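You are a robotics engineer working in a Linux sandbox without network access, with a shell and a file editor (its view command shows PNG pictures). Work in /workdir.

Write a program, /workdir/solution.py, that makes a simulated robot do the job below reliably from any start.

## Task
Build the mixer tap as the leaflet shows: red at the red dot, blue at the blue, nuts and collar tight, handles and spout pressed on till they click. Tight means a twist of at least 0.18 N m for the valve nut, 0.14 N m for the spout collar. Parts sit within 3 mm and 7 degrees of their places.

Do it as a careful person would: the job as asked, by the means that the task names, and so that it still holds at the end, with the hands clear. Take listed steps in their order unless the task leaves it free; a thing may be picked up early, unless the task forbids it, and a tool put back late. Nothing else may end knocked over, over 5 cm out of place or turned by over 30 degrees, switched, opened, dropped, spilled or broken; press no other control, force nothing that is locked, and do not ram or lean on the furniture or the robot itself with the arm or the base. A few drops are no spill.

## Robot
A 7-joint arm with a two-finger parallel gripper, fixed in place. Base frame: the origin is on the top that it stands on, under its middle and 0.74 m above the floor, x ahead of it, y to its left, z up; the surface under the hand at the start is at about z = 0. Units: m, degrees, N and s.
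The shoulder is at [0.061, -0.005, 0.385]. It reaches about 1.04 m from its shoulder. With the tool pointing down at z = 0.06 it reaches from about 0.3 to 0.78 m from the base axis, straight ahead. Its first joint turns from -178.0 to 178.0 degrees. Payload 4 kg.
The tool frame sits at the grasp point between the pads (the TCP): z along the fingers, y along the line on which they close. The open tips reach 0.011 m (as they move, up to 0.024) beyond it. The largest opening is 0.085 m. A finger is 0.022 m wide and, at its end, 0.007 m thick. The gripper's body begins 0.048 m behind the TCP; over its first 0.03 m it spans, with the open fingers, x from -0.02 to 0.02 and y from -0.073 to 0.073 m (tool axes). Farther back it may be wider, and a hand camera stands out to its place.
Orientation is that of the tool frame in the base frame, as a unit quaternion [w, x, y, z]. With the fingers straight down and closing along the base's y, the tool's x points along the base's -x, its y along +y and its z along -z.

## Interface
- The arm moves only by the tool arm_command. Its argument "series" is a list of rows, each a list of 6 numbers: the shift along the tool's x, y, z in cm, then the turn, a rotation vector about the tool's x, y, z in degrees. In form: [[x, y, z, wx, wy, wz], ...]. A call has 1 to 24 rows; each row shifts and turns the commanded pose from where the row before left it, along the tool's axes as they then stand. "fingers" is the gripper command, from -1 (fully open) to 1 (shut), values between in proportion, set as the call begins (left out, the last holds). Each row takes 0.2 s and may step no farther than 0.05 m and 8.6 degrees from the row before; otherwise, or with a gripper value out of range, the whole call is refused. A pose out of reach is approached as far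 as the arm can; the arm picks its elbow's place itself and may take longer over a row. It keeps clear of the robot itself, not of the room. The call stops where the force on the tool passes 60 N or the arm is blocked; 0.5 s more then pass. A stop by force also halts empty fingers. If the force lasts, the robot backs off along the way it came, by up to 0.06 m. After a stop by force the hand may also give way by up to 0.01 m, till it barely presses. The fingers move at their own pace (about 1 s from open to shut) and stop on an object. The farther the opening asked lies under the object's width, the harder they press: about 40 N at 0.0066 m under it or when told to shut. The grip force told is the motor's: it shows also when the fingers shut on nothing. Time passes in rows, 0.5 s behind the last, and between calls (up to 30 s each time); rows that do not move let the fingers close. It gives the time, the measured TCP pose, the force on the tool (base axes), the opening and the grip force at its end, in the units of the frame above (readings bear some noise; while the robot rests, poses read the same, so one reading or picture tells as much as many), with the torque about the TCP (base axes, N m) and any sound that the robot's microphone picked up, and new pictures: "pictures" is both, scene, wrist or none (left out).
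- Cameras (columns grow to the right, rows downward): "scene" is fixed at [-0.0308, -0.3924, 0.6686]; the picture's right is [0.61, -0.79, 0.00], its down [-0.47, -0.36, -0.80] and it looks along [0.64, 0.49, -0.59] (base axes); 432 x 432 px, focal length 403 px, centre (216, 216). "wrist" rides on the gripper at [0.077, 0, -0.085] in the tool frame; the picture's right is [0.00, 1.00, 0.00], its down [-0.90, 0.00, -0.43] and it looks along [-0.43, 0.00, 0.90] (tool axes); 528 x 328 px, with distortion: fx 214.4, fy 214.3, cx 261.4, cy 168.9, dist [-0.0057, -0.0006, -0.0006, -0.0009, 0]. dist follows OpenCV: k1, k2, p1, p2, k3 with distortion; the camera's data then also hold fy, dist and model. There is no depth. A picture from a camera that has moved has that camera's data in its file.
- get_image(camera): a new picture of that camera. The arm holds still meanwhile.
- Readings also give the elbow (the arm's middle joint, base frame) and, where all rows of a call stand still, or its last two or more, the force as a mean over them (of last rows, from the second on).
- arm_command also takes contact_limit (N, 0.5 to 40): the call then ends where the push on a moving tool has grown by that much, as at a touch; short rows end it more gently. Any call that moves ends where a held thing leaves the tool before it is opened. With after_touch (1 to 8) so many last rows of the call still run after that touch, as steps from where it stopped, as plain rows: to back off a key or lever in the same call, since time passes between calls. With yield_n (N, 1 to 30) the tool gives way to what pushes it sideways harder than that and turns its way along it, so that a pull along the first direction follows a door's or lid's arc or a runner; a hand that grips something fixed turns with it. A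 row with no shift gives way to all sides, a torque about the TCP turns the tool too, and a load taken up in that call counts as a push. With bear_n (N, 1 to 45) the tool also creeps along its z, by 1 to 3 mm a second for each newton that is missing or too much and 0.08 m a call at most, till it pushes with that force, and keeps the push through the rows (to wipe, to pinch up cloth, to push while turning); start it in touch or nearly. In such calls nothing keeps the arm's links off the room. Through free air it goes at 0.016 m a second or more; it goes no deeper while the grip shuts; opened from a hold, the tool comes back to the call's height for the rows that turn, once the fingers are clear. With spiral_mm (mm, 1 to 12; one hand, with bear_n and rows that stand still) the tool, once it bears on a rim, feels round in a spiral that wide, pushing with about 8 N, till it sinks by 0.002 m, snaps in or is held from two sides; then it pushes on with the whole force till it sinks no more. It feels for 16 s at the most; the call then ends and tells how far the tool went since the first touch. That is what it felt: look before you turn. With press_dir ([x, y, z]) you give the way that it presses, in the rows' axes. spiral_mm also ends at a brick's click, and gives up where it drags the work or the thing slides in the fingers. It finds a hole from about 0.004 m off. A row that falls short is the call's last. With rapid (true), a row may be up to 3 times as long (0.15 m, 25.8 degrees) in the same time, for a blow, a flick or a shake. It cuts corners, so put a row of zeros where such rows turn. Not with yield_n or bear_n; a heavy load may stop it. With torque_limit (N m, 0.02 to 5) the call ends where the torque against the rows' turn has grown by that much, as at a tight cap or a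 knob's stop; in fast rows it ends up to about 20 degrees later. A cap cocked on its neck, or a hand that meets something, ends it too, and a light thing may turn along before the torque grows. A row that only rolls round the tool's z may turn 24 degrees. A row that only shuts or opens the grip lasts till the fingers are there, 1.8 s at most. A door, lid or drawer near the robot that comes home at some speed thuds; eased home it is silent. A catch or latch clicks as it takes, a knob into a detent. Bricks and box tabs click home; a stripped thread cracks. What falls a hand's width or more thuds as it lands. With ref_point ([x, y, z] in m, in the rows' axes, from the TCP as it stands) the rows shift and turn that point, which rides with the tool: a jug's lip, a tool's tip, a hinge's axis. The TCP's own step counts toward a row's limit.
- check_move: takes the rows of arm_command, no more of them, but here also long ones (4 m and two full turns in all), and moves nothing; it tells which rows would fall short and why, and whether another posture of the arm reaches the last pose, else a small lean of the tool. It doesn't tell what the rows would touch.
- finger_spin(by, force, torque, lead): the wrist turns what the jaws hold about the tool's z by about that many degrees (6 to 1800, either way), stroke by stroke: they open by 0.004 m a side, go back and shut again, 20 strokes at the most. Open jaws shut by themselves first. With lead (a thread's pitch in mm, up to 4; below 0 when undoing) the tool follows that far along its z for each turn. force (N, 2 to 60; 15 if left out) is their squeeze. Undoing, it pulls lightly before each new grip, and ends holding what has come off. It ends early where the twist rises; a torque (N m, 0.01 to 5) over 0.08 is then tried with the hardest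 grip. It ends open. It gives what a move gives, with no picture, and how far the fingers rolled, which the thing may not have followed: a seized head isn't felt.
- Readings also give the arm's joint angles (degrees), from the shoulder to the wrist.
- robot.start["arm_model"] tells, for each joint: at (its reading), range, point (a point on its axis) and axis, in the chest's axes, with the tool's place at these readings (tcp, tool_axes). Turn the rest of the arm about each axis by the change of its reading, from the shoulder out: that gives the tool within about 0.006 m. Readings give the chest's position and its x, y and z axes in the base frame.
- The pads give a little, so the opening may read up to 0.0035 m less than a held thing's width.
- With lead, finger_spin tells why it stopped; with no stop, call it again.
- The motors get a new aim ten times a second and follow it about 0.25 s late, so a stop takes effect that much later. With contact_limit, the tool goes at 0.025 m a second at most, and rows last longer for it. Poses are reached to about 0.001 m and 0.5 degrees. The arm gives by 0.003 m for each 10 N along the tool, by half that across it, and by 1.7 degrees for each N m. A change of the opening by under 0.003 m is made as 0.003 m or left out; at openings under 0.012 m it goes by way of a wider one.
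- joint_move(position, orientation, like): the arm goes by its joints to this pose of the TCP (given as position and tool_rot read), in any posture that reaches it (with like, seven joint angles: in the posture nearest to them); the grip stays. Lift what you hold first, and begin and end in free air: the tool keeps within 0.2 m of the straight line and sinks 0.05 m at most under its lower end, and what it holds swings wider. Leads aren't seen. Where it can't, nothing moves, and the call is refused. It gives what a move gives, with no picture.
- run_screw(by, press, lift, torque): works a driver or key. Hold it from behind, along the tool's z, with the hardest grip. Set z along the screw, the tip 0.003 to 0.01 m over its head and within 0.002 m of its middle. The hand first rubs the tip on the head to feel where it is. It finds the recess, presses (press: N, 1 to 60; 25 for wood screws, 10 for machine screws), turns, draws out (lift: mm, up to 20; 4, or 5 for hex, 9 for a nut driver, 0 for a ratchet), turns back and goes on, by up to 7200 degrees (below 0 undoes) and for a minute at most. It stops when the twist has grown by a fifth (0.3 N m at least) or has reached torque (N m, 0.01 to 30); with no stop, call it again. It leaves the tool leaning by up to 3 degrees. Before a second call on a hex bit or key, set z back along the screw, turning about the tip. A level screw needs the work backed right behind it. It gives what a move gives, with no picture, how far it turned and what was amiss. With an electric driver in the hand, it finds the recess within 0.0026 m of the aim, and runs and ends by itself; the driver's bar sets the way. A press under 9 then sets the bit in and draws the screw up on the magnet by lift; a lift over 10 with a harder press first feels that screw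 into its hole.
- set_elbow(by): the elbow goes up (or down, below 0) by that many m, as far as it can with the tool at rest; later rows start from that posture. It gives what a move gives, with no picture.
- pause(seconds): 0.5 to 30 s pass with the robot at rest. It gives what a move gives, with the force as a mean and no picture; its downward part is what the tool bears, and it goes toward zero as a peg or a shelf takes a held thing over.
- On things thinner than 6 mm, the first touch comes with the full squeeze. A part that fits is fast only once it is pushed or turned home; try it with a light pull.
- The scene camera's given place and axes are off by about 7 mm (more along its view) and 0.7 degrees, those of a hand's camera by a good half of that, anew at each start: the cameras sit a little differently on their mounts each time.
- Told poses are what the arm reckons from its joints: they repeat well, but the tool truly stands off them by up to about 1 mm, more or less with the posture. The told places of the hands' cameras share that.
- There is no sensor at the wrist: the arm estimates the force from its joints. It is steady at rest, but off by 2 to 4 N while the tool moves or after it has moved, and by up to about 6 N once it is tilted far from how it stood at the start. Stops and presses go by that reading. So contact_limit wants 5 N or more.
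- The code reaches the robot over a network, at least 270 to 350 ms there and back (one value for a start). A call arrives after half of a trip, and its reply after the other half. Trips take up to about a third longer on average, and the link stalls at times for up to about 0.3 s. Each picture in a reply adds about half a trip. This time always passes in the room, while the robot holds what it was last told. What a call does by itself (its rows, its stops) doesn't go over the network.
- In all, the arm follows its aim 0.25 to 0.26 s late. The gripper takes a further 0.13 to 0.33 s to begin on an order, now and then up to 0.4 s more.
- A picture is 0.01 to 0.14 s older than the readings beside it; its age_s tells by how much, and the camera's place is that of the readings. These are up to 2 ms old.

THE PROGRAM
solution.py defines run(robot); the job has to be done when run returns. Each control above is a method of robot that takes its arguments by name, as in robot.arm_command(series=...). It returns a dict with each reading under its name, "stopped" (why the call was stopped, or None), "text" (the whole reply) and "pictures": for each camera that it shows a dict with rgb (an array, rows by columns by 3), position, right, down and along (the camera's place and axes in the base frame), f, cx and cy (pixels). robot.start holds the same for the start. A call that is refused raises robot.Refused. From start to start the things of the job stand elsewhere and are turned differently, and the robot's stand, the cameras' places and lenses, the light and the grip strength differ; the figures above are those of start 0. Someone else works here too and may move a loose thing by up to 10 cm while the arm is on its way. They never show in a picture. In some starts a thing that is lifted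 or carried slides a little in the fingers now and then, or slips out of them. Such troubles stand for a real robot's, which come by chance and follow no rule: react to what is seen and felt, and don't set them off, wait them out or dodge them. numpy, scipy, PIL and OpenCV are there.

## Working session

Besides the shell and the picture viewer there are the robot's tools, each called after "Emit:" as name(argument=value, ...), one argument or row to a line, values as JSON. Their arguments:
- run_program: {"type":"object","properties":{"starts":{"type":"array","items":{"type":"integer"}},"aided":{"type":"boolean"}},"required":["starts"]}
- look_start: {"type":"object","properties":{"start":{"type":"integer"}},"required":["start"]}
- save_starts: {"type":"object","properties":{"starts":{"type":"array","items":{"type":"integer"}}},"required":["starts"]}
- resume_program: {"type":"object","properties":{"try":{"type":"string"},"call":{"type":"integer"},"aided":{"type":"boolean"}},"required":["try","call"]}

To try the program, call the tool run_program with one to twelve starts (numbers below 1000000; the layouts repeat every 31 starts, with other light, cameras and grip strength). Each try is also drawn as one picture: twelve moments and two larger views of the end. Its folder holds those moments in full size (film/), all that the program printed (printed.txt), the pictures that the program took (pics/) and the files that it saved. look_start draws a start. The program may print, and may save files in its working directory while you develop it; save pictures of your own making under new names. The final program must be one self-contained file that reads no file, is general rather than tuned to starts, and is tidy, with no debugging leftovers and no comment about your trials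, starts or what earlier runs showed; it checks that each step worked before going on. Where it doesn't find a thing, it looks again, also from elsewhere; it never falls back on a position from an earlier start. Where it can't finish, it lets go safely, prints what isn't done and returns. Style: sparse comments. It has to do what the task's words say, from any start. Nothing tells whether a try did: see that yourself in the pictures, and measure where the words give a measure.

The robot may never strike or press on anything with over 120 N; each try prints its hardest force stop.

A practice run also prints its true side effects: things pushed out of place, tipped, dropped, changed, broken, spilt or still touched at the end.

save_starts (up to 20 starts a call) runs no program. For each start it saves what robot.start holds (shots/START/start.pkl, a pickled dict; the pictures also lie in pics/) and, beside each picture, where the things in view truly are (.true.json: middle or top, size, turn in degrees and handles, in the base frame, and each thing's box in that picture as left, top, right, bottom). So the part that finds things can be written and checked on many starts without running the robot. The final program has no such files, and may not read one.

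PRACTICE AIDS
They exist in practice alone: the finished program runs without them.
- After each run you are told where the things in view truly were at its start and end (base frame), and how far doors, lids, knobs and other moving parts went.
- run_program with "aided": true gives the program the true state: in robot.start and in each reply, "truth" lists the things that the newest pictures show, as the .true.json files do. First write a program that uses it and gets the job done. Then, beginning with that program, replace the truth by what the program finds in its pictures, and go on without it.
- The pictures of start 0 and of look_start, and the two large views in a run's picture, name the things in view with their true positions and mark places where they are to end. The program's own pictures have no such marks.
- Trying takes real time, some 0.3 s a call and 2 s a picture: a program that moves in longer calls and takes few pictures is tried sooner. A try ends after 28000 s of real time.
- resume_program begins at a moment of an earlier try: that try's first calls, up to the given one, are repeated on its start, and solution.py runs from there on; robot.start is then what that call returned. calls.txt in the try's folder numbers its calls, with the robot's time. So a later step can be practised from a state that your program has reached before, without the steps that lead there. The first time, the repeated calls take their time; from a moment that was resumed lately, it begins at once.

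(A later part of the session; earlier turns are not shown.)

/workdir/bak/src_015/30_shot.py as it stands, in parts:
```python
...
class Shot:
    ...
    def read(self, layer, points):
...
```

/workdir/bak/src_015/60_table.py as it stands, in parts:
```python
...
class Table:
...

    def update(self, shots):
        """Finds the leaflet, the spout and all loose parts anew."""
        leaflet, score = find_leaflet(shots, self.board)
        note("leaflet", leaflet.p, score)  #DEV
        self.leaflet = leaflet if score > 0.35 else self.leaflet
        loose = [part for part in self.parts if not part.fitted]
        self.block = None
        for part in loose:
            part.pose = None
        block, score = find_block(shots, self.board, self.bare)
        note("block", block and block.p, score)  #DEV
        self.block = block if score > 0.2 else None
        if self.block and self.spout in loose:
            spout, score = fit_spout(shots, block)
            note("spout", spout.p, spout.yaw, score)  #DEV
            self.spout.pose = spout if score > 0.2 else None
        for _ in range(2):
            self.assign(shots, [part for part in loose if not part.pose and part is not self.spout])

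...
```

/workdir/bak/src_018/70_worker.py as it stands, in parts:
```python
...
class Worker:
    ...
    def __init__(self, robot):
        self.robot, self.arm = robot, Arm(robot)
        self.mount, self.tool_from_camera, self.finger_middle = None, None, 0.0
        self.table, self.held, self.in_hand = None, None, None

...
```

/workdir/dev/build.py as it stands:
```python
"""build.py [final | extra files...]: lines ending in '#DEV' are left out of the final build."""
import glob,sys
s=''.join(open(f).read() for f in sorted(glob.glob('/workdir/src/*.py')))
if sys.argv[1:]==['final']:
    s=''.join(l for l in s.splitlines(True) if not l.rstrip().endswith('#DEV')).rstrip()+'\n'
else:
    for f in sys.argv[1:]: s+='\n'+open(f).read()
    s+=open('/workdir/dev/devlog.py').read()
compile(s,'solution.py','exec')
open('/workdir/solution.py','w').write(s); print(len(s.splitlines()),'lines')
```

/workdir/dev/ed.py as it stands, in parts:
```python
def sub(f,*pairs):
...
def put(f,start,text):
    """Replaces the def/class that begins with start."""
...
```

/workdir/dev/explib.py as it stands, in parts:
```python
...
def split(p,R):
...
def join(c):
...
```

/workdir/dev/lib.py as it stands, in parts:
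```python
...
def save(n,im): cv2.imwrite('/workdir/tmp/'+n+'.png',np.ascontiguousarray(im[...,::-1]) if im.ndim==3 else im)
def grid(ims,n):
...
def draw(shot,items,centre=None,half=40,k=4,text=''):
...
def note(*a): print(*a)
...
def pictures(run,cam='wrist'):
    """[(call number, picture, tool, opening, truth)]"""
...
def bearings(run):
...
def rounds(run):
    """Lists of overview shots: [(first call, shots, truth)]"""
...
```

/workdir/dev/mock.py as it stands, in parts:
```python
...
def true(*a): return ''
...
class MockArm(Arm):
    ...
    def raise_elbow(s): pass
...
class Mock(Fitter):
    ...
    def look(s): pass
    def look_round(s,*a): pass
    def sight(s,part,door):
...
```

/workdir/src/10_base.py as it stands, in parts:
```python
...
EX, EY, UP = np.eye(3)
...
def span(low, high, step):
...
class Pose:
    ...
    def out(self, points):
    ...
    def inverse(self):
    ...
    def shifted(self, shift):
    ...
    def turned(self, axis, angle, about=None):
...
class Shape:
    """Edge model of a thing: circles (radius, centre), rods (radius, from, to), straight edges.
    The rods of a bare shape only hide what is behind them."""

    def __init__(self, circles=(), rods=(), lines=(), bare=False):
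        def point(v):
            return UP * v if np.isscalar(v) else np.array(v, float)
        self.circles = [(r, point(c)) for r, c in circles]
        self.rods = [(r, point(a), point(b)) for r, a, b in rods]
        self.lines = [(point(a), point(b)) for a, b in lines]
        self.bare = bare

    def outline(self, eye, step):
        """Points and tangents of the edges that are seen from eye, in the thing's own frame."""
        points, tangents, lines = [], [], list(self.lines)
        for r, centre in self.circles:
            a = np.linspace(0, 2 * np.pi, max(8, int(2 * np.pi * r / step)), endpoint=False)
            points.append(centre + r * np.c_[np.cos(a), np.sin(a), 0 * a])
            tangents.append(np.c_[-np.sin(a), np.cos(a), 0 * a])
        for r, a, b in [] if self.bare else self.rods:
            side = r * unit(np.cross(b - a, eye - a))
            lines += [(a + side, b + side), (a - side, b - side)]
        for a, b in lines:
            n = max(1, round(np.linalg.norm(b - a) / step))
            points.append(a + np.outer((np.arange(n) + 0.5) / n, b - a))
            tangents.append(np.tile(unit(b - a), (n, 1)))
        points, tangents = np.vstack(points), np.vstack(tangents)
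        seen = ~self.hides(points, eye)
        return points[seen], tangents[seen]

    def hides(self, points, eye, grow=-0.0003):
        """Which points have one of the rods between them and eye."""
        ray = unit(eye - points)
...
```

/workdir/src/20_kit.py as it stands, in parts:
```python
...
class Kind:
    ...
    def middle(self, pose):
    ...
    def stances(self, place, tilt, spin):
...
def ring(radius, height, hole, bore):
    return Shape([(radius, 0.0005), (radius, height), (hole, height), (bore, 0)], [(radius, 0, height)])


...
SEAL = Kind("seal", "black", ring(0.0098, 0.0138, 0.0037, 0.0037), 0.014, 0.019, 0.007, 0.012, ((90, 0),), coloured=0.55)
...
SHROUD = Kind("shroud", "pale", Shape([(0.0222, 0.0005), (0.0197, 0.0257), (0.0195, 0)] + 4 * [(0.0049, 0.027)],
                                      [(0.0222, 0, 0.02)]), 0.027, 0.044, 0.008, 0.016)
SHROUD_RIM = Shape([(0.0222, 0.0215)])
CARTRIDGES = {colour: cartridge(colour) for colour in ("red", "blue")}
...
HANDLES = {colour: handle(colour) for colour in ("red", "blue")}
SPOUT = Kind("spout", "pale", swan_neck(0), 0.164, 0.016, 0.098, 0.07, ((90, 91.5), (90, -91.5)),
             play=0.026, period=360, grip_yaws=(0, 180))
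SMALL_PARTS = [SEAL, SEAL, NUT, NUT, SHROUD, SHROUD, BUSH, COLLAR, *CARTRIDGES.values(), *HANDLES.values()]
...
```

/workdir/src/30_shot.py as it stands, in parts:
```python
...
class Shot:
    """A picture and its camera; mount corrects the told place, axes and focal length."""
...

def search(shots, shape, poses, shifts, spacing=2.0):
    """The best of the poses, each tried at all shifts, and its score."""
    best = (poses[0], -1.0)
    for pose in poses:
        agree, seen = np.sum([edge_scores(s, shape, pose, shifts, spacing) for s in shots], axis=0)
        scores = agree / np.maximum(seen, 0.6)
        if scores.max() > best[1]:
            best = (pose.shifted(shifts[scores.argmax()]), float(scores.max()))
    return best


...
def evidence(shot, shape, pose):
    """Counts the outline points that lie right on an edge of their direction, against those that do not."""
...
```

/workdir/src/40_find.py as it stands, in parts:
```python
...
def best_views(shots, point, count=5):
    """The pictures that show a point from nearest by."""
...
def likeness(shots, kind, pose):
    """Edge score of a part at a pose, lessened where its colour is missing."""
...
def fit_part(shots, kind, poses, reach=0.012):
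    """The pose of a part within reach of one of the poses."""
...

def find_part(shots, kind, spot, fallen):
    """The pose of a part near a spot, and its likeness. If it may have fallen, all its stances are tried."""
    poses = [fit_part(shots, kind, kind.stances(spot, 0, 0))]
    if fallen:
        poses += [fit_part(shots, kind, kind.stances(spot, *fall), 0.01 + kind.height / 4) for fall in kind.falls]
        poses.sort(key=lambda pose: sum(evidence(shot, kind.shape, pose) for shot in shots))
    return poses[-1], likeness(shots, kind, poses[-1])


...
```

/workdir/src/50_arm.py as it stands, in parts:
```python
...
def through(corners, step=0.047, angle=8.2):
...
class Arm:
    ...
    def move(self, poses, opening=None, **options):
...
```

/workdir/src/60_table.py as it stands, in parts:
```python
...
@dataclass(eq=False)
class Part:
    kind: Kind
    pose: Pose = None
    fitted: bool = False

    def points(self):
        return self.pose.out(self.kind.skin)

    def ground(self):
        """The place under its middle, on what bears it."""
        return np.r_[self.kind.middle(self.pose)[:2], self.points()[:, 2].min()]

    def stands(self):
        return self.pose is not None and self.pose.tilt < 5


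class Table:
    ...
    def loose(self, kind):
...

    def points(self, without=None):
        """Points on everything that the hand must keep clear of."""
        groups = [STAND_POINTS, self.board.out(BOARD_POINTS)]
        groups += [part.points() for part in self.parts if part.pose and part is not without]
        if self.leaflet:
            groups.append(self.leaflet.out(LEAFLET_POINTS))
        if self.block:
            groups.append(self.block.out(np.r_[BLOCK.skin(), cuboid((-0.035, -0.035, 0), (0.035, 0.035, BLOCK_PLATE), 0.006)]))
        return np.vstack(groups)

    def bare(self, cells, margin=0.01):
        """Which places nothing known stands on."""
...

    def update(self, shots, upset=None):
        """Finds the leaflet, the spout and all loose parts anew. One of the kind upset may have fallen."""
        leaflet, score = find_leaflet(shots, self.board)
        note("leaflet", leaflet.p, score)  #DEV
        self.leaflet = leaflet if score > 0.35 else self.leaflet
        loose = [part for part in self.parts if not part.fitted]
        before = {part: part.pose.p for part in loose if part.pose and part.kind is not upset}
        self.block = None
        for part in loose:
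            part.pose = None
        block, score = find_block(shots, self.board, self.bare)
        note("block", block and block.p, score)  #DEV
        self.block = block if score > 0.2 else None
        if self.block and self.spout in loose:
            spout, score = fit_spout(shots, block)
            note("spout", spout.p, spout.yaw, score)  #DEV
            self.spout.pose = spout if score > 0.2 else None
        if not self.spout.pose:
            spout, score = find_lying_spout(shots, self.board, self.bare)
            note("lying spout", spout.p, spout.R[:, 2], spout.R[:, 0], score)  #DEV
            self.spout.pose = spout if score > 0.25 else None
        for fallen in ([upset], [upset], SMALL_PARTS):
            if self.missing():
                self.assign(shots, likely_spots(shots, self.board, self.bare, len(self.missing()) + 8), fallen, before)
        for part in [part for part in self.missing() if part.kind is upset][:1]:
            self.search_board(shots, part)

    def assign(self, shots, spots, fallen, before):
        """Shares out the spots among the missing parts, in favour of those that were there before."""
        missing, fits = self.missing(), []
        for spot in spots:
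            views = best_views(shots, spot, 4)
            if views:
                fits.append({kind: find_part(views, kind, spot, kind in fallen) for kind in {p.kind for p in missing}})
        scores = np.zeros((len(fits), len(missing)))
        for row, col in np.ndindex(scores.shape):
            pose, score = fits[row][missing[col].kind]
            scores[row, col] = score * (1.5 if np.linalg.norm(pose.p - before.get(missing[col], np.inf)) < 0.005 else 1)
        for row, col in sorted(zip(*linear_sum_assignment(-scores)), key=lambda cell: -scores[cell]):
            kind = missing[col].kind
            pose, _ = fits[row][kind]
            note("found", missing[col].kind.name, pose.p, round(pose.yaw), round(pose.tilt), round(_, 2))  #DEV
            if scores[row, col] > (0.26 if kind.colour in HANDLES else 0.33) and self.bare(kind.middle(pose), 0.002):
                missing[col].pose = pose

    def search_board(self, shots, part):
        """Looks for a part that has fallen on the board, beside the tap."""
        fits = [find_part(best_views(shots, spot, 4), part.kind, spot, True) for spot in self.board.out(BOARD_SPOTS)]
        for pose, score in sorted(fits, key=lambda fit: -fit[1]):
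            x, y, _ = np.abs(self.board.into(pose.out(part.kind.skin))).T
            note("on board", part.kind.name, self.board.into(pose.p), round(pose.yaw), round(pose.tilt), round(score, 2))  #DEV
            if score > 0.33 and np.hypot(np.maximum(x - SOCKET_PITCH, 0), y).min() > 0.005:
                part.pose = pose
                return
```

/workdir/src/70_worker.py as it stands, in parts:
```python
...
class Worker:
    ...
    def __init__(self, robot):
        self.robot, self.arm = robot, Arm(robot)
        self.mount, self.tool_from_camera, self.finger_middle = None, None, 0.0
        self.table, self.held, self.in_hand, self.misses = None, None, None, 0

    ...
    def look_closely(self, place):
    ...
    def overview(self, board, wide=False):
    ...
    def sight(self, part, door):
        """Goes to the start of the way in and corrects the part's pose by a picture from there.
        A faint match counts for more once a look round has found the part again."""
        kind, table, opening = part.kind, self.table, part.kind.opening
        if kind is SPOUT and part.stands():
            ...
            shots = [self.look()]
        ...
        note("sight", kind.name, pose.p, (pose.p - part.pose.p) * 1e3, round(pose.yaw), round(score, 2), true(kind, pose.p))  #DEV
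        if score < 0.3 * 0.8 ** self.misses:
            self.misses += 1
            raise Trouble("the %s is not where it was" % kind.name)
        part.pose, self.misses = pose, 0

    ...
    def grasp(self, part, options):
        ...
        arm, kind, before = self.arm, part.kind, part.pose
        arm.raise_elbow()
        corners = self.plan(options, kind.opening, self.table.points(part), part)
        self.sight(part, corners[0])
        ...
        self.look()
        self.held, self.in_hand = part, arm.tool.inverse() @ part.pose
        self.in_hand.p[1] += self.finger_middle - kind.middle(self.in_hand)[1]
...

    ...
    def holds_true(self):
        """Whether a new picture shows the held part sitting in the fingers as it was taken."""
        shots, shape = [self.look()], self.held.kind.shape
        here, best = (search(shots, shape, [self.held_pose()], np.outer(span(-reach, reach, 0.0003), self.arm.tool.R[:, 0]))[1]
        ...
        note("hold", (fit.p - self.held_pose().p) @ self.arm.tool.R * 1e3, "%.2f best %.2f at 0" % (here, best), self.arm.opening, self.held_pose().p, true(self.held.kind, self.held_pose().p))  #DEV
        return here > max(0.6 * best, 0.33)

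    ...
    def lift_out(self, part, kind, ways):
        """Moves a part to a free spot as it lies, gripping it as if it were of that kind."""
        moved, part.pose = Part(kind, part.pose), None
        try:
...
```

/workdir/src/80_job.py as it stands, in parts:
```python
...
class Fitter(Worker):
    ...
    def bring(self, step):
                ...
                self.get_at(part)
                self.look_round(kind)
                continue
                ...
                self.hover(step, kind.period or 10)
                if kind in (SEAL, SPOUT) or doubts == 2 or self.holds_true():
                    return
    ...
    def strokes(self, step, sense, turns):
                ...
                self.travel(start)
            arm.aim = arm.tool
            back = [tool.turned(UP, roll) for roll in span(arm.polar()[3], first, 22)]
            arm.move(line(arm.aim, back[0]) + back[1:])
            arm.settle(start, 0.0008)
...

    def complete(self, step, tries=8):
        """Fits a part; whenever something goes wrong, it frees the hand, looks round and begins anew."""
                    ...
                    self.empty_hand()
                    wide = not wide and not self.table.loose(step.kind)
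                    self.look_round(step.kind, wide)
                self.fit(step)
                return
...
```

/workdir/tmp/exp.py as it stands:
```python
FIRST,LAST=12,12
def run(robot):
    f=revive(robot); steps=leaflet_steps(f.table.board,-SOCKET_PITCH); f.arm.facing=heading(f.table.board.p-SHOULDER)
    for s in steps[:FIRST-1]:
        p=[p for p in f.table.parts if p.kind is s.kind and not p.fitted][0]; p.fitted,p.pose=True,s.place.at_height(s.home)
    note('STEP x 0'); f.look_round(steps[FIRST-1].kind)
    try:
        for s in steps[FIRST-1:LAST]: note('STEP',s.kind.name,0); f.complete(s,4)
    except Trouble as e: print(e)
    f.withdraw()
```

View /workdir/tmp/a.png

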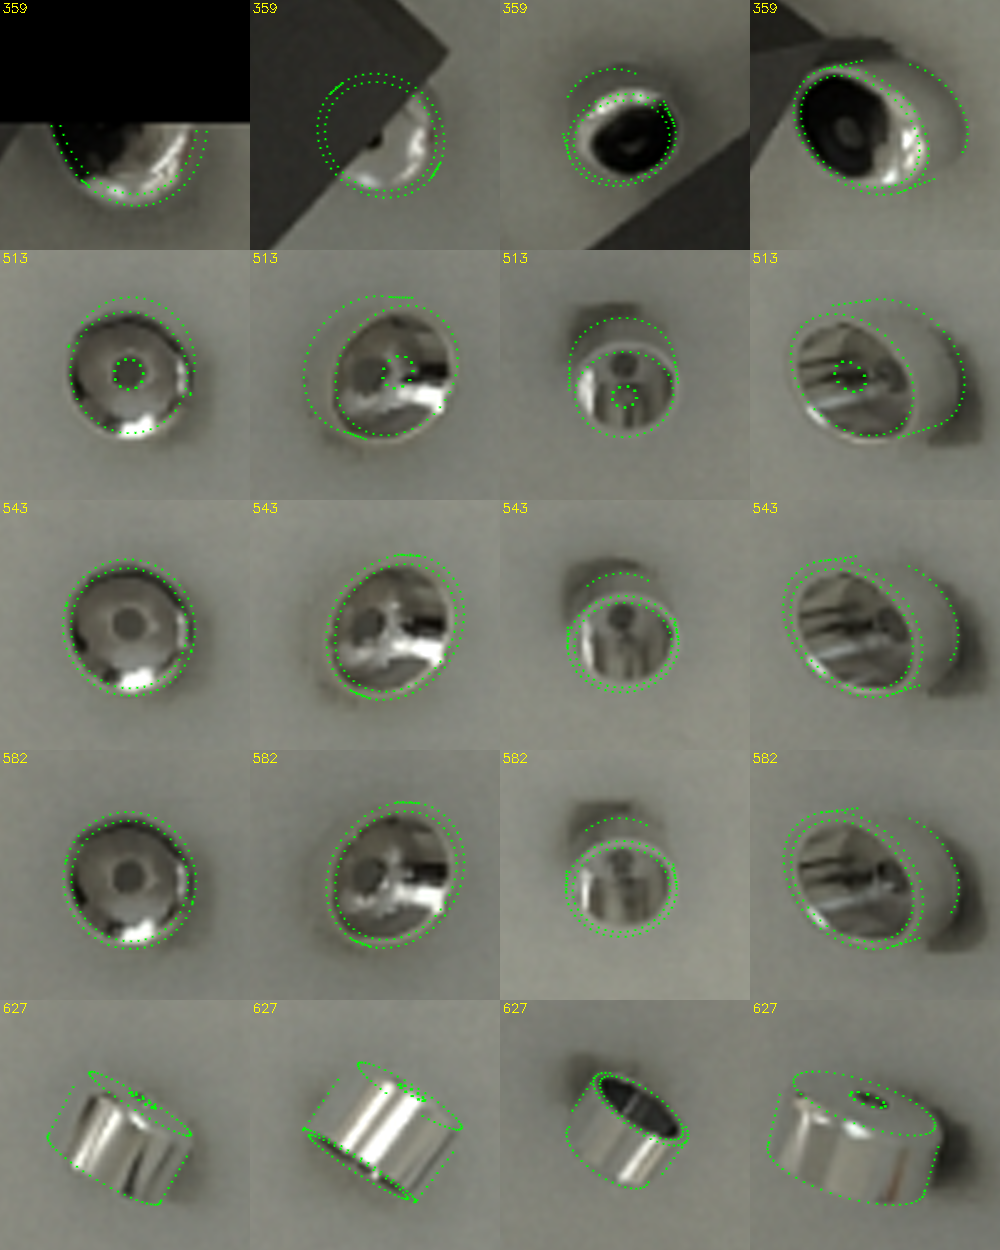

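```bash
cd /workdir && cat > tmp/mkclose.py <<'E'
exec(open('/workdir/dev/lib.py').read())
import os
data=pickle.load(open('tmp/closedata.pkl','rb')) if os.path.exists('tmp/closedata.pkl') else []
done={d[0] for d in data}
KINDS={k.name:k for k in SMALL_PARTS}
for r in sorted(glob.glob('/workdir/runs/0[2-9]*')):
    run=r.split('/')[-1]
    if run in done or not os.path.exists(r+'/log.pkl') or not os.path.exists(r+'/notes.txt'): continue
    txt=open(r+'/notes.txt').read()
    if 'SAY close' not in txt or '\nmount' not in txt: continue
    L=txt.splitlines(); mount,board,R=rounds(run); P={x[0]:x for x in pictures(r)}; kind=None
    for i,l in enumerate(L):
        if l.startswith('STEP'): kind=l[5:].rsplit(' ',1)[0]
        if l.startswith('SAY close') and kind in KINDS:
            n=int(L[i-1].split()[0][1:]); rr=[x for x in R if x[0][0]<n]
            if n not in P or not rr: continue
            rr=rr[-1]; _,p,t,w,tr=P[n]; spot=t.p*(1,1,0)
            T=[x for x in (tr or [])+[y for *_,q in rr for y in q or []] if all(v in x['name'] for v in kind.split()) and np.hypot(*(x['centre'][:2]-spot[:2]))<0.025]
            shots=[Shot(p,mount,t,w) for n,p,t,w,tr in rr]
            V=[Shot(P[n][1],mount,P[n][2],P[n][3])]+best_views(shots,spot,4)
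            data.append((run,n,kind,mount,spot,T[0] if T else None,[(s.picture,(s.tool.p,s.tool.R),s.opening) for s in V]))
pickle.dump(data,open('tmp/closedata.pkl','wb')); print(len(data))
E
python tmp/mkclose.py
cat > tmp/e.py <<'E'
exec(open('/workdir/dev/ed.py').read())
sub('10_base','''    The rods of a bare shape only hide what is behind them."""

    def __init__(self, circles=(), rods=(), lines=(), bare=False):''','''    The rods of a bare shape only hide what is behind them. A cup shows its hole through its mouth."""

    def __init__(self, circles=(), rods=(), lines=(), bare=False, mouth=0.0):''',
'''        self.bare = bare
''','''        self.bare, self.mouth = bare, mouth
''','''        seen = ~self.hides(points, eye)
''','''        seen = ~self.hides(points, eye)
        if self.mouth and eye[2] < 0:
            at_foot = points + (eye - points) * points[:, 2:] / (points[:, 2:] - eye[2])
            seen |= np.linalg.norm([points[:, :2], at_foot[:, :2]], axis=2).max(0) < self.mouth
''')
sub('20_kit','''[(radius, 0, height)])''','''[(radius, 0, height)], mouth=bore)''','''[(0.0222, 0, 0.02)]), 0.027''','''[(0.0222, 0, 0.02)], mouth=0.019), 0.027''')
E
python tmp/e.py
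cat > tmp/t.py <<'E'
exec(open('/workdir/dev/lib.py').read())
KINDS={k.name:k for k in SMALL_PARTS}
for run,n,kind,mount,spot,T,V in pickle.load(open('tmp/closedata.pkl','rb')):
    kind=KINDS[kind]; V=[Shot(p,mount,Pose(*t),w) for p,t,w in V]
    if kind.colour in HANDLES and len(sys.argv)<2: continue
    o=[]; m=kind.shape.mouth
    for mouth in (0,m):
      kind.shape.mouth=mouth
      for S in (V[1:],V[:4]):
        poses=[fit_part(S,kind,kind.stances(spot,0,0))]+[fit_part(S,kind,kind.stances(spot,*f),0.01+kind.height/4) for f in kind.falls]
        ev=[sum(evidence(s,kind.shape,p) for s in S) for p in poses]; b=poses[np.argmax(ev)]
        o.append('%3d +%3d'%(round(b.tilt),np.diff(sorted(ev))[-1]))
    print(run[:3],run[9:],n,kind.name,'T',T and T['tilt'],'|',' | '.join(o),'far %.2f close %.2f'%(likeness(V[1:],kind,b),likeness(V[:1],kind,b)))
E
python tmp/t.py
```

```text
61
023 1 84 seal T 90 |  90 + 44 |  90 + 50 |  90 + 44 |  90 + 50 far 0.61 close 0.72
023 1 87 seal T 0 |   0 + 99 |   0 +120 |   0 + 99 |   0 +120 far 0.81 close 0.79
023 1 161 seal T 90 |  90 + 25 |  90 + 39 |  90 + 25 |  90 + 39 far 0.55 close 0.46
023 1 191 seal T 90 |  90 + 22 |  90 + 39 |  90 + 22 |  90 + 39 far 0.55 close 0.49
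023 1 221 seal T 90 |  90 + 24 |  90 + 39 |  90 + 24 |  90 + 39 far 0.55 close 0.45
023 20 82 seal T None |   0 + 15 |   0 + 27 |   0 + 15 |   0 + 27 far 0.39 close 0.45
023 20 230 seal T None |   0 + 13 |   0 + 23 |   0 + 13 |   0 + 23 far 0.38 close 0.36
023 20 264 seal T None |   0 + 19 |   0 + 16 |   0 + 19 |   0 + 16 far 0.36 close 0.40
023 20 300 seal T None |   0 + 25 |   0 + 24 |   0 + 25 |   0 + 24 far 0.38 close 0.37
023 20 336 seal T None |   0 + 16 |   0 + 18 |   0 + 16 |   0 + 18 far 0.38 close 0.37
023 26 82 seal T 90 |  90 + 56 |  90 + 97 |  90 + 56 |  90 + 97 far 0.66 close 0.70
023 26 157 seal T 180 |   0 + 13 |   0 + 69 |   0 + 13 |   0 + 69 far 0.62 close 0.92
023 26 404 nut T 0 |   0 + 41 |   0 + 46 |   0 + 44 |   0 + 51 far 0.91 close 0.89
023 26 407 nut T 0 |   0 + 35 |   0 + 45 |   0 + 33 |   0 + 48 far 0.87 close 0.90
023 26 497 nut T None | 180 + 34 | 180 + 38 | 180 + 45 | 180 + 49 far 0.83 close 0.86
023 26 575 nut T 180 | 180 + 19 | 180 + 27 | 180 + 15 | 180 + 29 far 0.84 close 0.84
024 15 83 seal T 0 |   0 + 55 |   0 + 89 |   0 + 55 |   0 + 89 far 0.80 close 0.83
024 15 86 seal T 32 |   0 + 24 |   0 + 24 |   0 + 24 |   0 + 24 far 0.64 close 0.53
024 15 156 seal T 14 |   0 + 29 |   0 + 27 |   0 + 29 |   0 + 27 far 0.68 close 0.70
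024 17 83 seal T 0 |   0 + 77 |   0 + 99 |   0 + 77 |   0 + 99 far 0.79 close 0.83
024 17 86 seal T 23 |   0 + 16 |   0 + 17 |   0 + 16 |   0 + 17 far 0.50 close 0.52
024 17 157 seal T 45 |   0 + 19 |   0 + 13 |   0 + 19 |   0 + 13 far 0.60 close 0.47
025 23 460 shroud T 0 |   0 + 61 |   0 + 92 |   0 + 57 |   0 +117 far 0.67 close 0.71
025 46 362 collar T 0 |   0 + 76 |   0 + 88 |   0 + 85 |   0 +104 far 0.81 close 0.79
036 43 246 nut T 0 |   0 + 47 |   0 + 60 |   0 + 54 |   0 + 71 far 0.92 close 0.93
036 44 74 seal T 0 |   0 + 77 |   0 +105 |   0 + 77 |   0 +105 far 0.78 close 0.74
036 61 226 nut T 0 |   0 + 38 |   0 + 48 |   0 + 49 |   0 + 64 far 0.84 close 0.80
037 66 335 nut T 180 | 180 + 10 | 180 + 12 | 180 + 14 | 180 + 19 far 0.77 close 0.75
037 80 95 seal T 0 |   0 + 87 |   0 +121 |   0 + 87 |   0 +121 far 0.84 close 0.87
039 68 271 nut T 0 |   0 + 46 |   0 + 55 |   0 + 56 |   0 + 69 far 0.91 close 0.87
039 68 524 shroud T None | 180 + 45 | 180 + 69 | 180 + 53 | 180 + 82 far 0.60 close 0.60
039 69 230 nut T 0 |   0 + 40 |   0 + 52 |   0 + 42 |   0 + 64 far 0.88 close 0.83
041 73 196 nut T 0 |   0 + 47 |   0 + 64 |   0 + 60 |   0 + 81 far 0.92 close 0.90
041 73 199 nut T 0 |   0 + 35 |   0 + 48 |   0 + 42 |   0 + 60 far 0.88 close 0.90
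041 73 512 shroud T 0 |   0 + 78 |   0 +113 |   0 +117 |   0 +151 far 0.65 close 0.68
041 74 451 shroud T 0 |   0 + 97 |   0 +109 |   0 +103 |   0 +145 far 0.57 close 0.58
043 79 541 bush T 0 |   0 +104 |   0 +149 |   0 +104 |   0 +149 far 0.76 close 0.88
046 81 74 seal T 0 |   0 + 85 |   0 + 99 |   0 + 85 |   0 + 99 far 0.82 close 0.86
046 81 77 seal T 0 |   0 + 89 |   0 +117 |   0 + 89 |   0 +117 far 0.79 close 0.82
047 91 538 shroud T None |  90 + 68 |  90 + 64 |  90 + 73 |  90 + 70 far 0.43 close 0.32
047 91 568 shroud T 180 | 180 +  0 | 180 + 22 | 180 +  3 | 180 + 43 far 0.49 close 0.69
047 91 607 shroud T 180 | 180 +  5 | 180 + 23 | 180 +  4 | 180 + 33 far 0.51 close 0.64
047 91 652 shroud T None |  90 + 71 |  90 + 89 |  90 + 71 |  90 + 90 far 0.44 close 0.33
047 91 693 shroud T None |  90 + 58 |  90 + 64 |  90 + 58 |  90 + 71 far 0.41 close 0.42
047 91 723 shroud T None |  90 + 71 |  90 + 77 |  90 + 72 |  90 + 81 far 0.42 close 0.34
047 91 753 shroud T None |  90 + 64 |  90 + 77 |  90 + 65 |  90 + 77 far 0.44 close 0.33
047 92 135 nut T 0 |   0 + 41 |   0 + 46 |   0 + 52 |   0 + 60 far 0.84 close 0.80
047 92 526 shroud T 0 |   0 + 65 |   0 + 62 |   0 + 61 |   0 + 86 far 0.53 close 0.59
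047 93 97 seal T None |   0 + 58 |   0 + 84 |   0 + 58 |   0 + 84 far 0.75 close 0.80
047 95 426 shroud T 0 |   0 + 39 |   0 + 50 |   0 + 76 |   0 + 95 far 0.64 close 0.61
047 95 464 shroud T 0 |   0 + 59 |   0 + 68 |   0 + 98 |   0 +113 far 0.68 close 0.60
```

```bash
cd /workdir && cat > tmp/e.py <<'E'
exec(open('/workdir/dev/ed.py').read())
sub('60_table','''class Part:
    kind: Kind
    pose: Pose = None
    fitted: bool = False
''','''class Part:
    """tried lists the places where the hand has gone for it in vain."""
    kind: Kind
    pose: Pose = None
    touched: bool = False
    fitted: bool = False
    tried: tuple = ()

    def may_have_fallen(self):
        return self.touched or len(self.tried) > 1

    def credit(self, pose):
        return 0.8 ** sum(np.linalg.norm(pose.p - place) < 0.02 for place in self.tried)
''','''    def update(self, shots, upset=None):
        """Finds the leaflet, the spout and all loose parts anew. One of the kind upset may have fallen."""''',
'''    def update(self, shots):
        """Finds the leaflet, the spout and all loose parts anew."""''',
'if part.pose and part.kind is not upset}','if part.pose and not (part.touched or part.tried)}',
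'''        for fallen in ([upset], [upset], SMALL_PARTS):''','''        for fallen in (False, False, True):''',
'''        for part in [part for part in self.missing() if part.kind is upset][:1]:
            self.search_board(shots, part)
''','''        for part in self.upset():
            if not part.pose or part.credit(part.pose) < 1:
                self.search_board(shots, part)
''','''    def points(self, without=None):''','''    def upset(self):
        return [part for part in self.parts if part.may_have_fallen() and not part.fitted and part is not self.spout]

    def points(self, without=None):''','''            if score > 0.33 and np.hypot''','''            if score * part.credit(pose) > 0.33 and np.hypot''')
put('60_table','def assign','''
    def assign(self, shots, spots, fallen, before):
        """Shares out the spots among the missing parts, in favour of those that were there before."""
        missing, fits = self.missing(), []
        cases = [(part.kind, fallen or part.may_have_fallen()) for part in missing]
        for spot in spots:
            views = best_views(shots, spot, 4)
            if views:
                fits.append({case: find_part(views, spot, *case) for case in set(cases)})
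        scores, credits = np.zeros((2, len(fits), len(missing)))
        for row, col in np.ndindex(scores.shape):
            pose, score = fits[row][cases[col]]
            scores[row, col] = score * (1.5 if np.linalg.norm(pose.p - before.get(missing[col], np.inf)) < 0.005 else 1)
            credits[row, col] = missing[col].credit(pose)
        for row, col in sorted(zip(*linear_sum_assignment(-scores * credits)), key=lambda cell: -scores[cell]):
            part, (pose, _) = missing[col], fits[row][cases[col]]
            note("found", part.kind.name, pose.p, round(pose.yaw), round(pose.tilt), round(_, 2))  #DEV
            least = 0.26 if part.kind.colour in HANDLES or part.may_have_fallen() else 0.33
            if scores[row, col] > least and self.bare(part.kind.middle(pose), 0.002):
                part.pose = pose
''')
sub('60_table','find_part(best_views(shots, spot, 4), part.kind, spot, True)','find_part(best_views(shots, spot, 4), spot, part.kind)')
sub('40_find','def find_part(shots, kind, spot, fallen):','def find_part(shots, spot, kind, fallen=True):')
put('70_worker','def look_round','''
    def look_round(self, wide=False):
        """Finds the loose things anew, with a closer look at those that may have fallen."""
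        shots = self.overview(self.table.board, wide)
        self.table.update(shots)
        for part in [part for part in self.table.upset() if part.pose]:
            with suppress(Trouble):
                spot = part.ground()
                part.pose, _ = find_part([self.look_closely(spot)] + best_views(shots, spot, 3), spot, part.kind)
                note("SAY close", round(part.pose.tilt), true(part.kind, spot)[-34:])  #DEV
''')
sub('70_worker','self.table, self.held, self.in_hand, self.misses = None, None, None, 0','self.table, self.held, self.in_hand = None, None, None',
'''        if score < 0.3 * 0.8 ** self.misses:
            self.misses += 1
''','''        if score < 0.375 * part.credit(part.pose):
''','part.pose, self.misses = pose, 0','part.pose = pose',
'''        arm.raise_elbow()
''','''        part.tried += (part.pose.p,)
        arm.raise_elbow()
''','''        try:
            arm.aim = arm.tool
            arm.move(through([arm.aim] + corners), contact''','''        part.touched = True
        try:
            arm.aim = arm.tool
            arm.move(through([arm.aim] + corners), contact''',
'self.held, self.in_hand = part, arm.tool.inverse() @ part.pose','self.held, self.in_hand, part.tried = part, arm.tool.inverse() @ part.pose, ()',
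'moved, part.pose = Part(kind, part.pose), None','moved, part.pose, part.touched = replace(part, kind=kind), None, True')
sub('80_job','self.look_round(kind)','self.look_round()','''                    wide = not wide and not self.table.loose(step.kind)
                    self.look_round(step.kind, wide)
''','''                    wide = not wide and all(len(part.tried) > 2 for part in self.table.loose(step.kind))
                    self.look_round(wide)
''','def complete(self, step, tries=8)','def complete(self, step, tries=12)')
E
python tmp/e.py; grep -n "misses\|upset\|look_round\|find_part" src/*.py dev/mock.py tmp/exp.py | cut -c1-170
cat > tmp/t.py <<'E'
exec(open('/workdir/dev/lib.py').read())
ims=[]
for run in ['047_start90','046_start87','046_start88','043_start82','041_start76','046_start86']:
    r='/workdir/runs/'+run; mount,board=bearings(r); L=open(r+'/notes.txt').read().splitlines(); P={x[0]:x for x in pictures(r)}; seen=set()
    for i,l in enumerate(L):
        if l.startswith('STEP'): kind=l[5:].rsplit(' ',1)[0]
        if l.startswith('hold') and 'cartridge' in kind and kind not in seen:
            seen.add(kind)
            n=int(L[i-1].split()[0][1:]); m=re.search(r'\] ([-\d.]+) best ([-\d.]+) at 0 ([\d.]+) \[([^]]*)\]',l)
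            pose=Pose(list(map(float,m[4].split()))); _,p,t,w,tr=P[n]; s=Shot(p,mount,t,w)
            ims.append(draw(s,[(CARTRIDGES['red'].shape,pose)],pose.p+0.025*UP,45,3.5,run[4:]+' '+m[1]+' '+m[2]))
save('a',grid(ims,4))
E
python tmp/t.py
```

```text
src/40_find.py:144:def find_part(shots, spot, kind, fallen=True):
src/60_table.py:64:    def upset(self):
src/60_table.py:117:        for part in self.upset():
src/60_table.py:128:                fits.append({case: find_part(views, spot, *case) for case in set(cases)})
src/60_table.py:143:        fits = [find_part(best_views(shots, spot, 4), spot, part.kind) for spot in self.board.out(BOARD_SPOTS)]
src/70_worker.py:154:    def look_round(self, wide=False):
src/70_worker.py:158:        for part in [part for part in self.table.upset() if part.pose]:
src/70_worker.py:161:                part.pose, _ = find_part([self.look_closely(spot)] + best_views(shots, spot, 3), spot, part.kind)
src/80_job.py:122:                self.look_round()
src/80_job.py:343:                    self.look_round(wide)
dev/mock.py:51:    def look_round(s,*a): pass
tmp/exp.py:6:    note('STEP x 0'); f.look_round(steps[FIRST-1].kind)
```

View /workdir/tmp/a.png

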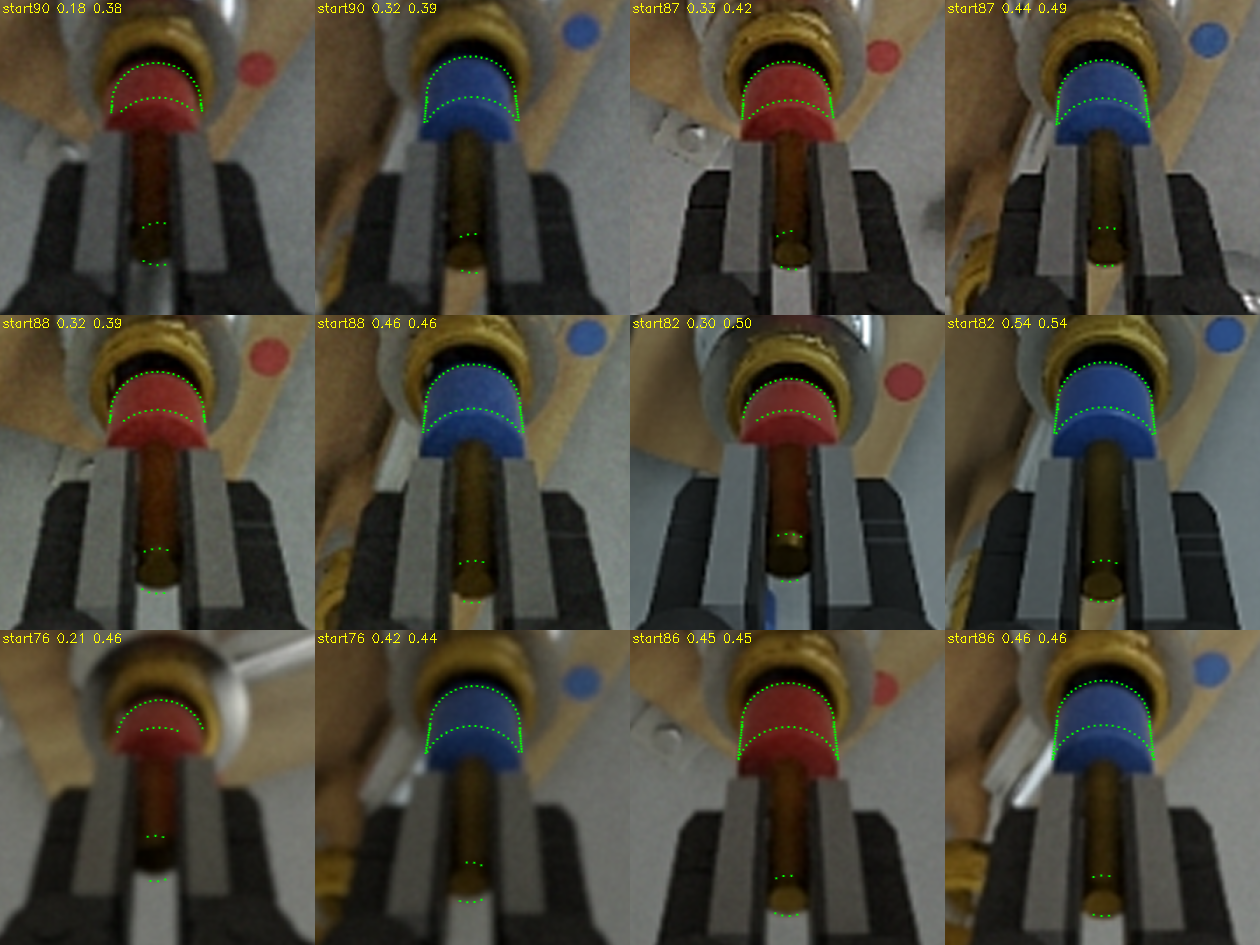

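```bash
cd /workdir && cat > tmp/e.py <<'E'
exec(open('/workdir/dev/ed.py').read())
sub('30_shot','''def search(shots, shape, poses, shifts, spacing=2.0):
    """The best of the poses, each tried at all shifts, and its score."""''','''def search(shots, shape, poses, shifts, spacing=2.0, in_view=0.6):
    """The best of the poses, each tried at all shifts, and its score, which suffers if less than in_view shows."""''','np.maximum(seen, 0.6)','np.maximum(seen, in_view)')
E
python tmp/e.py
cat > tmp/t.py <<'E'
exec(open('/workdir/dev/lib.py').read())
import os
KINDS={k.name:k for k in SMALL_PARTS}; R={}
for r in sorted(glob.glob('/workdir/runs/04[1367]_*')):
    if not os.path.exists(r+'/log.pkl') or '\nhold' not in open(r+'/notes.txt').read() or '91' in r: continue
    mount,board=bearings(r); L=open(r+'/notes.txt').read().splitlines(); P={x[0]:x for x in pictures(r)}
    for i,l in enumerate(L):
        if l.startswith('STEP'): kind=l[5:].rsplit(' ',1)[0]
        if l.startswith('hold'):
            n=int(L[i-1].split()[0][1:]); m=re.search(r'\] ([-\d.]+) best ([-\d.]+) at 0 ([\d.]+) \[([^]]*)\]',l)
            pose=Pose(list(map(float,m[4].split())),board.R); _,p,t,w,tr=P[n]; s=Shot(p,mount,t,w); row=[]
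            for q in (pose,pose.shifted(0.004*t.R[:,0]),pose.shifted(-0.004*t.R[:,0]),pose.shifted(-0.007*UP),pose.turned(t.R[:,1],15,t.out(0.015*UP))):
                for iv in (0.6,0.25):
                    row.append([search([s],KINDS[kind].shape,[q],np.outer(span(-a,a,0.0003),t.R[:,0]),in_view=iv)[1] for a in (0.0018,0.009)])
            R.setdefault(kind.split()[-1],[]).append(row)
for k,v in R.items():
    v=np.array(v); ok=v[...,0]>np.maximum(0.6*v[...,1],0.33)
    print(k,len(v),'pass old',ok.mean(0)[::2].round(2),'new',ok.mean(0)[1::2].round(2),'here min',v[:,:2,0].min(0).round(2),'ratio',(v[:,1,0]/v[:,1,1]).min().round(2))
E
python tmp/t.py
```

```text
cartridge 49 pass old [0.84 0.8  0.43 0.8  0.57] new [0.98 0.55 0.86 0.9  0.65] here min [0.18 0.3 ] ratio 0.75
nut 43 pass old [1.   0.02 0.19 0.07 0.42] new [1.   0.02 0.19 0.07 0.42] here min [0.41 0.41] ratio 0.97
bush 21 pass old [1. 0. 0. 0. 1.] new [1. 0. 0. 0. 1.] here min [0.38 0.4 ] ratio 1.0
collar 22 pass old [0.91 0.05 0.   0.05 0.05] new [0.91 0.05 0.   0.05 0.05] here min [0.31 0.31] ratio 1.0
shroud 43 pass old [0.93 0.05 0.23 0.02 0.37] new [0.93 0.05 0.23 0.02 0.37] here min [0.29 0.29] ratio 0.99
handle 42 pass old [1.   0.   0.62 0.   0.26] new [1.   0.   0.62 0.   0.26] here min [0.37 0.37] ratio 0.99
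```

```bash
cd /workdir && cp bak/src_046/30_shot.py src/30_shot.py && cat > tmp/e.py <<'E'
exec(open('/workdir/dev/ed.py').read())
sub('70_worker','''        """Whether a new picture shows the held part sitting in the fingers as it was taken."""
''','''        """Whether a new picture shows the held part sitting as it was taken. The fingers hide a slim one."""
        if self.held.kind.width < 0.02:
            return True
''','max(0.6 * best, 0.33)','max(0.8 * best, 0.28)')
sub('80_job','if kind in (SEAL, SPOUT) or doubts == 2 or','if doubts == 2 or')
E
python tmp/e.py; sed -i 's/f.look_round(steps\[FIRST-1\].kind)/[setattr(p,"touched",True) for p in f.table.parts if p.kind is steps[FIRST-1].kind]; f.look_round()/' tmp/exp.py; python dev/build.py; grep -H "^hold" runs/03[6-9]_*/notes.txt runs/04*/notes.txt | awk '{ for(i=1;i<=NF;i++) if($i=="best" && $(i-1)<0.85*$(i+1) && $(i+4)>0.02) print }' | cut -c6-200
```

```text
1851 lines
036_start14/notes.txt:hold [ 2.0549 -0.2334 -0.    ] 0.32 best 0.56 at 0 0.0347 [0.3863 0.2304 0.1161] TRUE [0.386, 0.231] yaw -95.0 tilt 0 z [0.111, 0.125]
047_start91/notes.txt:hold [-0.6613 -1.1311  0.    ] -0.07 best 0.17 at 0 0.0435 [0.4982 0.3291 0.1172] TRUE [0.492, 0.324] yaw 153.0 tilt 180 z [0.117, 0.144]
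```

Emit:
run_program(
  starts=[91,96,97,98,99,100],
  aided=true,
)

```text
start 91: the program ran to its end; ended at 1089 s after 587 calls; force stops 0; side effects: none; picture: runs/048_start91/film.png
truly, at the start (base frame, m): seat seal middle [0.533, 0.015, 0.007], turned 147.0 degrees; red cartridge middle [0.564, 0.137, 0.027], turned 40.0 degrees; valve shroud middle [0.191, 0.173, 0.014], turned -135.0 degrees; seat seal middle [0.532, 0.231, 0.007], turned -134.0 degrees; blue cartridge middle [0.299, 0.055, 0.027], turned -106.0 degrees; valve shroud middle [0.66, 0.527, 0.014], turned 132.0 degrees; spout bush middle [0.626, 0.32, 0.014], turned -92.0 degrees; valve nut middle [0.396, -0.046, 0.007], turned -90.0 degrees; red tap handle middle [0.255, 0.23, 0.014], turned 144.0 degrees; valve nut middle [0.58, 0.498, 0.007], turned -142.0 degrees; blue tap handle middle [0.555, 0.569, 0.014], turned -44.0 degrees; spout collar middle [0.327, 0.294, 0.007], turned 49.0 degrees; swan spout middle [0.381, 0.391, 0.089], turned -66.0 degrees
truly, at the end (base frame, m): valve shroud middle [0.392, 0.223, 0.074], turned -139.0 degrees; valve shroud middle [0.499, 0.329, 0.074], turned 147.0 degrees; red tap handle middle [0.393, 0.222, 0.104], turned 45.0 degrees; blue tap handle middle [0.499, 0.328, 0.104], turned -135.0 degrees; spout collar middle [0.445, 0.276, 0.071], turned -44.0 degrees; swan spout middle [0.478, 0.244, 0.129], turned 45.0 degrees; spout block middle [0.424, 0.411, 0.024], turned 25.0 degrees; leaflet middle [0.214, 0.461, 0.133], turned 44.0 degrees
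Trying the seal again: the seal does not sit right.
Trying the seal again: stopped in row 18: the held thing left the tool; the commanded pose is now the measured one.
The tap is built.

start 96: the program ran to its end; ended at 1001 s after 586 calls; force stops 0; side effects: none; picture: runs/048_start96/film.png
truly, at the start (base frame, m): seat seal middle [0.488, 0.193, 0.007], turned -164.0 degrees; red cartridge middle [0.704, 0.034, 0.027], turned -37.0 degrees; valve shroud middle [0.474, 0.024, 0.014], turned -17.0 degrees; seat seal middle [0.842, 0.254, 0.007], turned -94.0 degrees; blue cartridge middle [0.168, 0.186, 0.027], turned 17.0 degrees; valve shroud middle [0.838, 0.373, 0.014], turned 97.0 degrees; spout bush middle [0.332, 0.407, 0.014], turned -107.0 degrees; valve nut middle [0.284, 0.219, 0.007], turned 107.0 degrees; red tap handle middle [0.283, 0.304, 0.014], turned 9.0 degrees; valve nut middle [0.701, 0.204, 0.007], turned -68.0 degrees; blue tap handle middle [0.662, 0.399, 0.014], turned -2.0 degrees; spout collar middle [0.406, 0.395, 0.007], turned 103.0 degrees; swan spout middle [0.527, 0.401, 0.089], turned -102.0 degrees; spout block middle [0.574, 0.391, 0.024], turned -12.0 degrees; leaflet middle [0.481, 0.609, 0.133], turned 1.0 degrees
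truly, at the end (base frame, m): valve shroud middle [0.435, 0.281, 0.074], turned 24.0 degrees; valve shroud middle [0.585, 0.28, 0.074], turned 167.0 degrees; red tap handle middle [0.435, 0.28, 0.104], turned -1.0 degrees; blue tap handle middle [0.585, 0.279, 0.104], turned 0.0 degrees; spout collar middle [0.51, 0.28, 0.071], turned 74.0 degrees; swan spout middle [0.509, 0.234, 0.129], turned -1.0 degrees; spout block middle [0.574, 0.392, 0.024], turned -11.0 degrees; leaflet middle [0.481, 0.609, 0.133], turned 1.0 degrees
The tap is built.

start 97: the program ran to its end; ended at 910 s after 506 calls; force stops 0; side effects: none; picture: runs/048_start97/film.png
truly, at the start (base frame, m): seat seal middle [0.14, 0.235, 0.007], turned -34.0 degrees; red cartridge middle [0.624, 0.02, 0.027], turned -159.0 degrees; valve shroud middle [0.415, -0.037, 0.014], turned -100.0 degrees; seat seal middle [0.566, 0.09, 0.007], turned -154.0 degrees; blue cartridge middle [0.42, 0.101, 0.027], turned -175.0 degrees; valve shroud middle [0.746, 0.245, 0.014], turned 61.0 degrees; spout bush middle [0.289, 0.238, 0.014], turned 176.0 degrees; valve nut middle [0.214, 0.211, 0.007], turned 154.0 degrees; red tap handle middle [0.288, 0.344, 0.014], turned -14.0 degrees; valve nut middle [0.865, 0.259, 0.007], turned -19.0 degrees; blue tap handle middle [0.62, 0.28, 0.014], turned -92.0 degrees; spout collar middle [0.364, 0.281, 0.007], turned 28.0 degrees; swan spout middle [0.415, 0.308, 0.089], turned -62.0 degrees; leaflet middle [0.423, 0.512, 0.133], turned -1.0 degrees; spout block middle [0.457, 0.33, 0.024], turned 28.0 degrees
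truly, at the end (base frame, m): valve shroud middle [0.385, 0.18, 0.074], turned -60.0 degrees; valve shroud middle [0.535, 0.18, 0.074], turned 60.0 degrees; red tap handle middle [0.385, 0.18, 0.104], turned -90.0 degrees; blue tap handle middle [0.534, 0.18, 0.104], turned -90.0 degrees; spout collar middle [0.46, 0.18, 0.071], turned 68.0 degrees; swan spout middle [0.459, 0.134, 0.129], turned -1.0 degrees; spout block middle [0.458, 0.329, 0.024], turned 25.0 degrees; leaflet middle [0.423, 0.512, 0.133], turned -1.0 degrees
The tap is built.

start 98: the program ran to its end; ended at 902 s after 500 calls; force stops 0; side effects: none; picture: runs/048_start98/film.png
truly, at the start (base frame, m): seat seal middle [0.524, 0.097, 0.007], turned 145.0 degrees; red cartridge middle [0.407, 0.282, 0.027], turned -101.0 degrees; valve shroud middle [0.185, 0.301, 0.014], turned 173.0 degrees; seat seal middle [0.698, 0.095, 0.007], turned 153.0 degrees; blue cartridge middle [0.344, 0.098, 0.027], turned 4.0 degrees; valve shroud middle [0.726, 0.162, 0.014], turned 167.0 degrees; spout bush middle [0.511, 0.031, 0.014], turned 138.0 degrees; valve nut middle [0.353, 0.015, 0.007], turned 170.0 degrees; red tap handle middle [0.285, 0.29, 0.014], turned 9.0 degrees; valve nut middle [0.782, 0.089, 0.007], turned -165.0 degrees; blue tap handle middle [0.785, 0.321, 0.014], turned 23.0 degrees; spout collar middle [0.5, 0.359, 0.007], turned 87.0 degrees; swan spout middle [0.606, 0.311, 0.089], turned -94.0 degrees; spout block middle [0.653, 0.307, 0.024], turned -4.0 degrees
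truly, at the end (base frame, m): valve shroud middle [0.586, 0.18, 0.074], turned 122.0 degrees; valve shroud middle [0.435, 0.18, 0.074], turned -173.0 degrees; red tap handle middle [0.435, 0.181, 0.104], turned -1.0 degrees; blue tap handle middle [0.585, 0.18, 0.104], turned 0.0 degrees; spout collar middle [0.51, 0.18, 0.071], turned 17.0 degrees; swan spout middle [0.511, 0.134, 0.129], turned 1.0 degrees; spout block middle [0.654, 0.308, 0.024], turned -4.0 degrees; leaflet middle [0.507, 0.506, 0.133], turned 2.0 degrees
The tap is built.

start 99: the program ran to its end; ended at 967 s after 528 calls; force stops 0; side effects: none; picture: runs/048_start99/film.png
truly, at the start (base frame, m): seat seal middle [0.587, 0.217, 0.007], turned 44.0 degrees; red cartridge middle [0.566, 0.104, 0.027], turned 44.0 degrees; valve shroud middle [0.396, 0.382, 0.014], turned 78.0 degrees; seat seal middle [0.829, 0.163, 0.007], turned 95.0 degrees; blue cartridge middle [0.56, 0.157, 0.027], turned 175.0 degrees; valve shroud middle [0.653, 0.186, 0.014], turned -176.0 degrees; spout bush middle [0.281, 0.472, 0.014], turned -100.0 degrees; valve nut middle [0.358, 0.048, 0.007], turned 122.0 degrees; red tap handle middle [0.326, 0.264, 0.014], turned -148.0 degrees; valve nut middle [0.737, 0.022, 0.007], turned 43.0 degrees; blue tap handle middle [0.772, 0.317, 0.014], turned -56.0 degrees; spout collar middle [0.481, 0.395, 0.007], turned 157.0 degrees; swan spout middle [0.587, 0.384, 0.089], turned -88.0 degrees
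truly, at the end (base frame, m): valve shroud middle [0.635, 0.28, 0.074], turned 58.0 degrees; valve shroud middle [0.486, 0.28, 0.074], turned 163.0 degrees; red tap handle middle [0.485, 0.28, 0.104], turned -180.0 degrees; blue tap handle middle [0.635, 0.279, 0.104], turned 0.0 degrees; spout collar middle [0.56, 0.28, 0.071], turned 117.0 degrees; swan spout middle [0.561, 0.234, 0.129], turned 1.0 degrees; spout block middle [0.635, 0.384, 0.024], turned 0.0 degrees; leaflet middle [0.597, 0.568, 0.133], turned -3.0 degrees
The tap is built.

start 100: the program ran to its end; ended at 925 s after 511 calls; force stops 0; side effects: none; picture: runs/048_start100/film.png
truly, at the start (base frame, m): seat seal middle [0.479, 0.14, 0.007], turned 11.0 degrees; red cartridge middle [0.428, 0.457, 0.027], turned -178.0 degrees; valve shroud middle [0.11, 0.407, 0.014], turned -62.0 degrees; seat seal middle [0.39, 0.132, 0.007], turned -72.0 degrees; blue cartridge middle [0.504, 0.337, 0.027], turned 34.0 degrees; valve shroud middle [0.839, 0.157, 0.014], turned -45.0 degrees; spout bush middle [0.479, 0.179, 0.014], turned 174.0 degrees; valve nut middle [0.238, 0.168, 0.007], turned 77.0 degrees; red tap handle middle [0.242, 0.376, 0.014], turned -79.0 degrees; valve nut middle [0.641, 0.057, 0.007], turned -16.0 degrees; blue tap handle middle [0.665, 0.318, 0.014], turned 28.0 degrees; spout collar middle [0.346, 0.426, 0.007], turned 118.0 degrees; swan spout middle [0.498, 0.4, 0.089], turned -90.0 degrees; spout block middle [0.545, 0.4, 0.024], turned 0.0 degrees
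truly, at the end (base frame, m): valve shroud middle [0.386, 0.28, 0.074], turned -102.0 degrees; valve shroud middle [0.535, 0.28, 0.074], turned -45.0 degrees; red tap handle middle [0.385, 0.28, 0.104], turned -90.0 degrees; blue tap handle middle [0.535, 0.281, 0.104], turned 90.0 degrees; spout collar middle [0.46, 0.28, 0.071], turned 89.0 degrees; swan spout middle [0.461, 0.234, 0.129], turned 2.0 degrees; spout block middle [0.546, 0.4, 0.024], turned -1.0 degrees; leaflet middle [0.439, 0.601, 0.133], turned 2.0 degrees
The tap is built.
```

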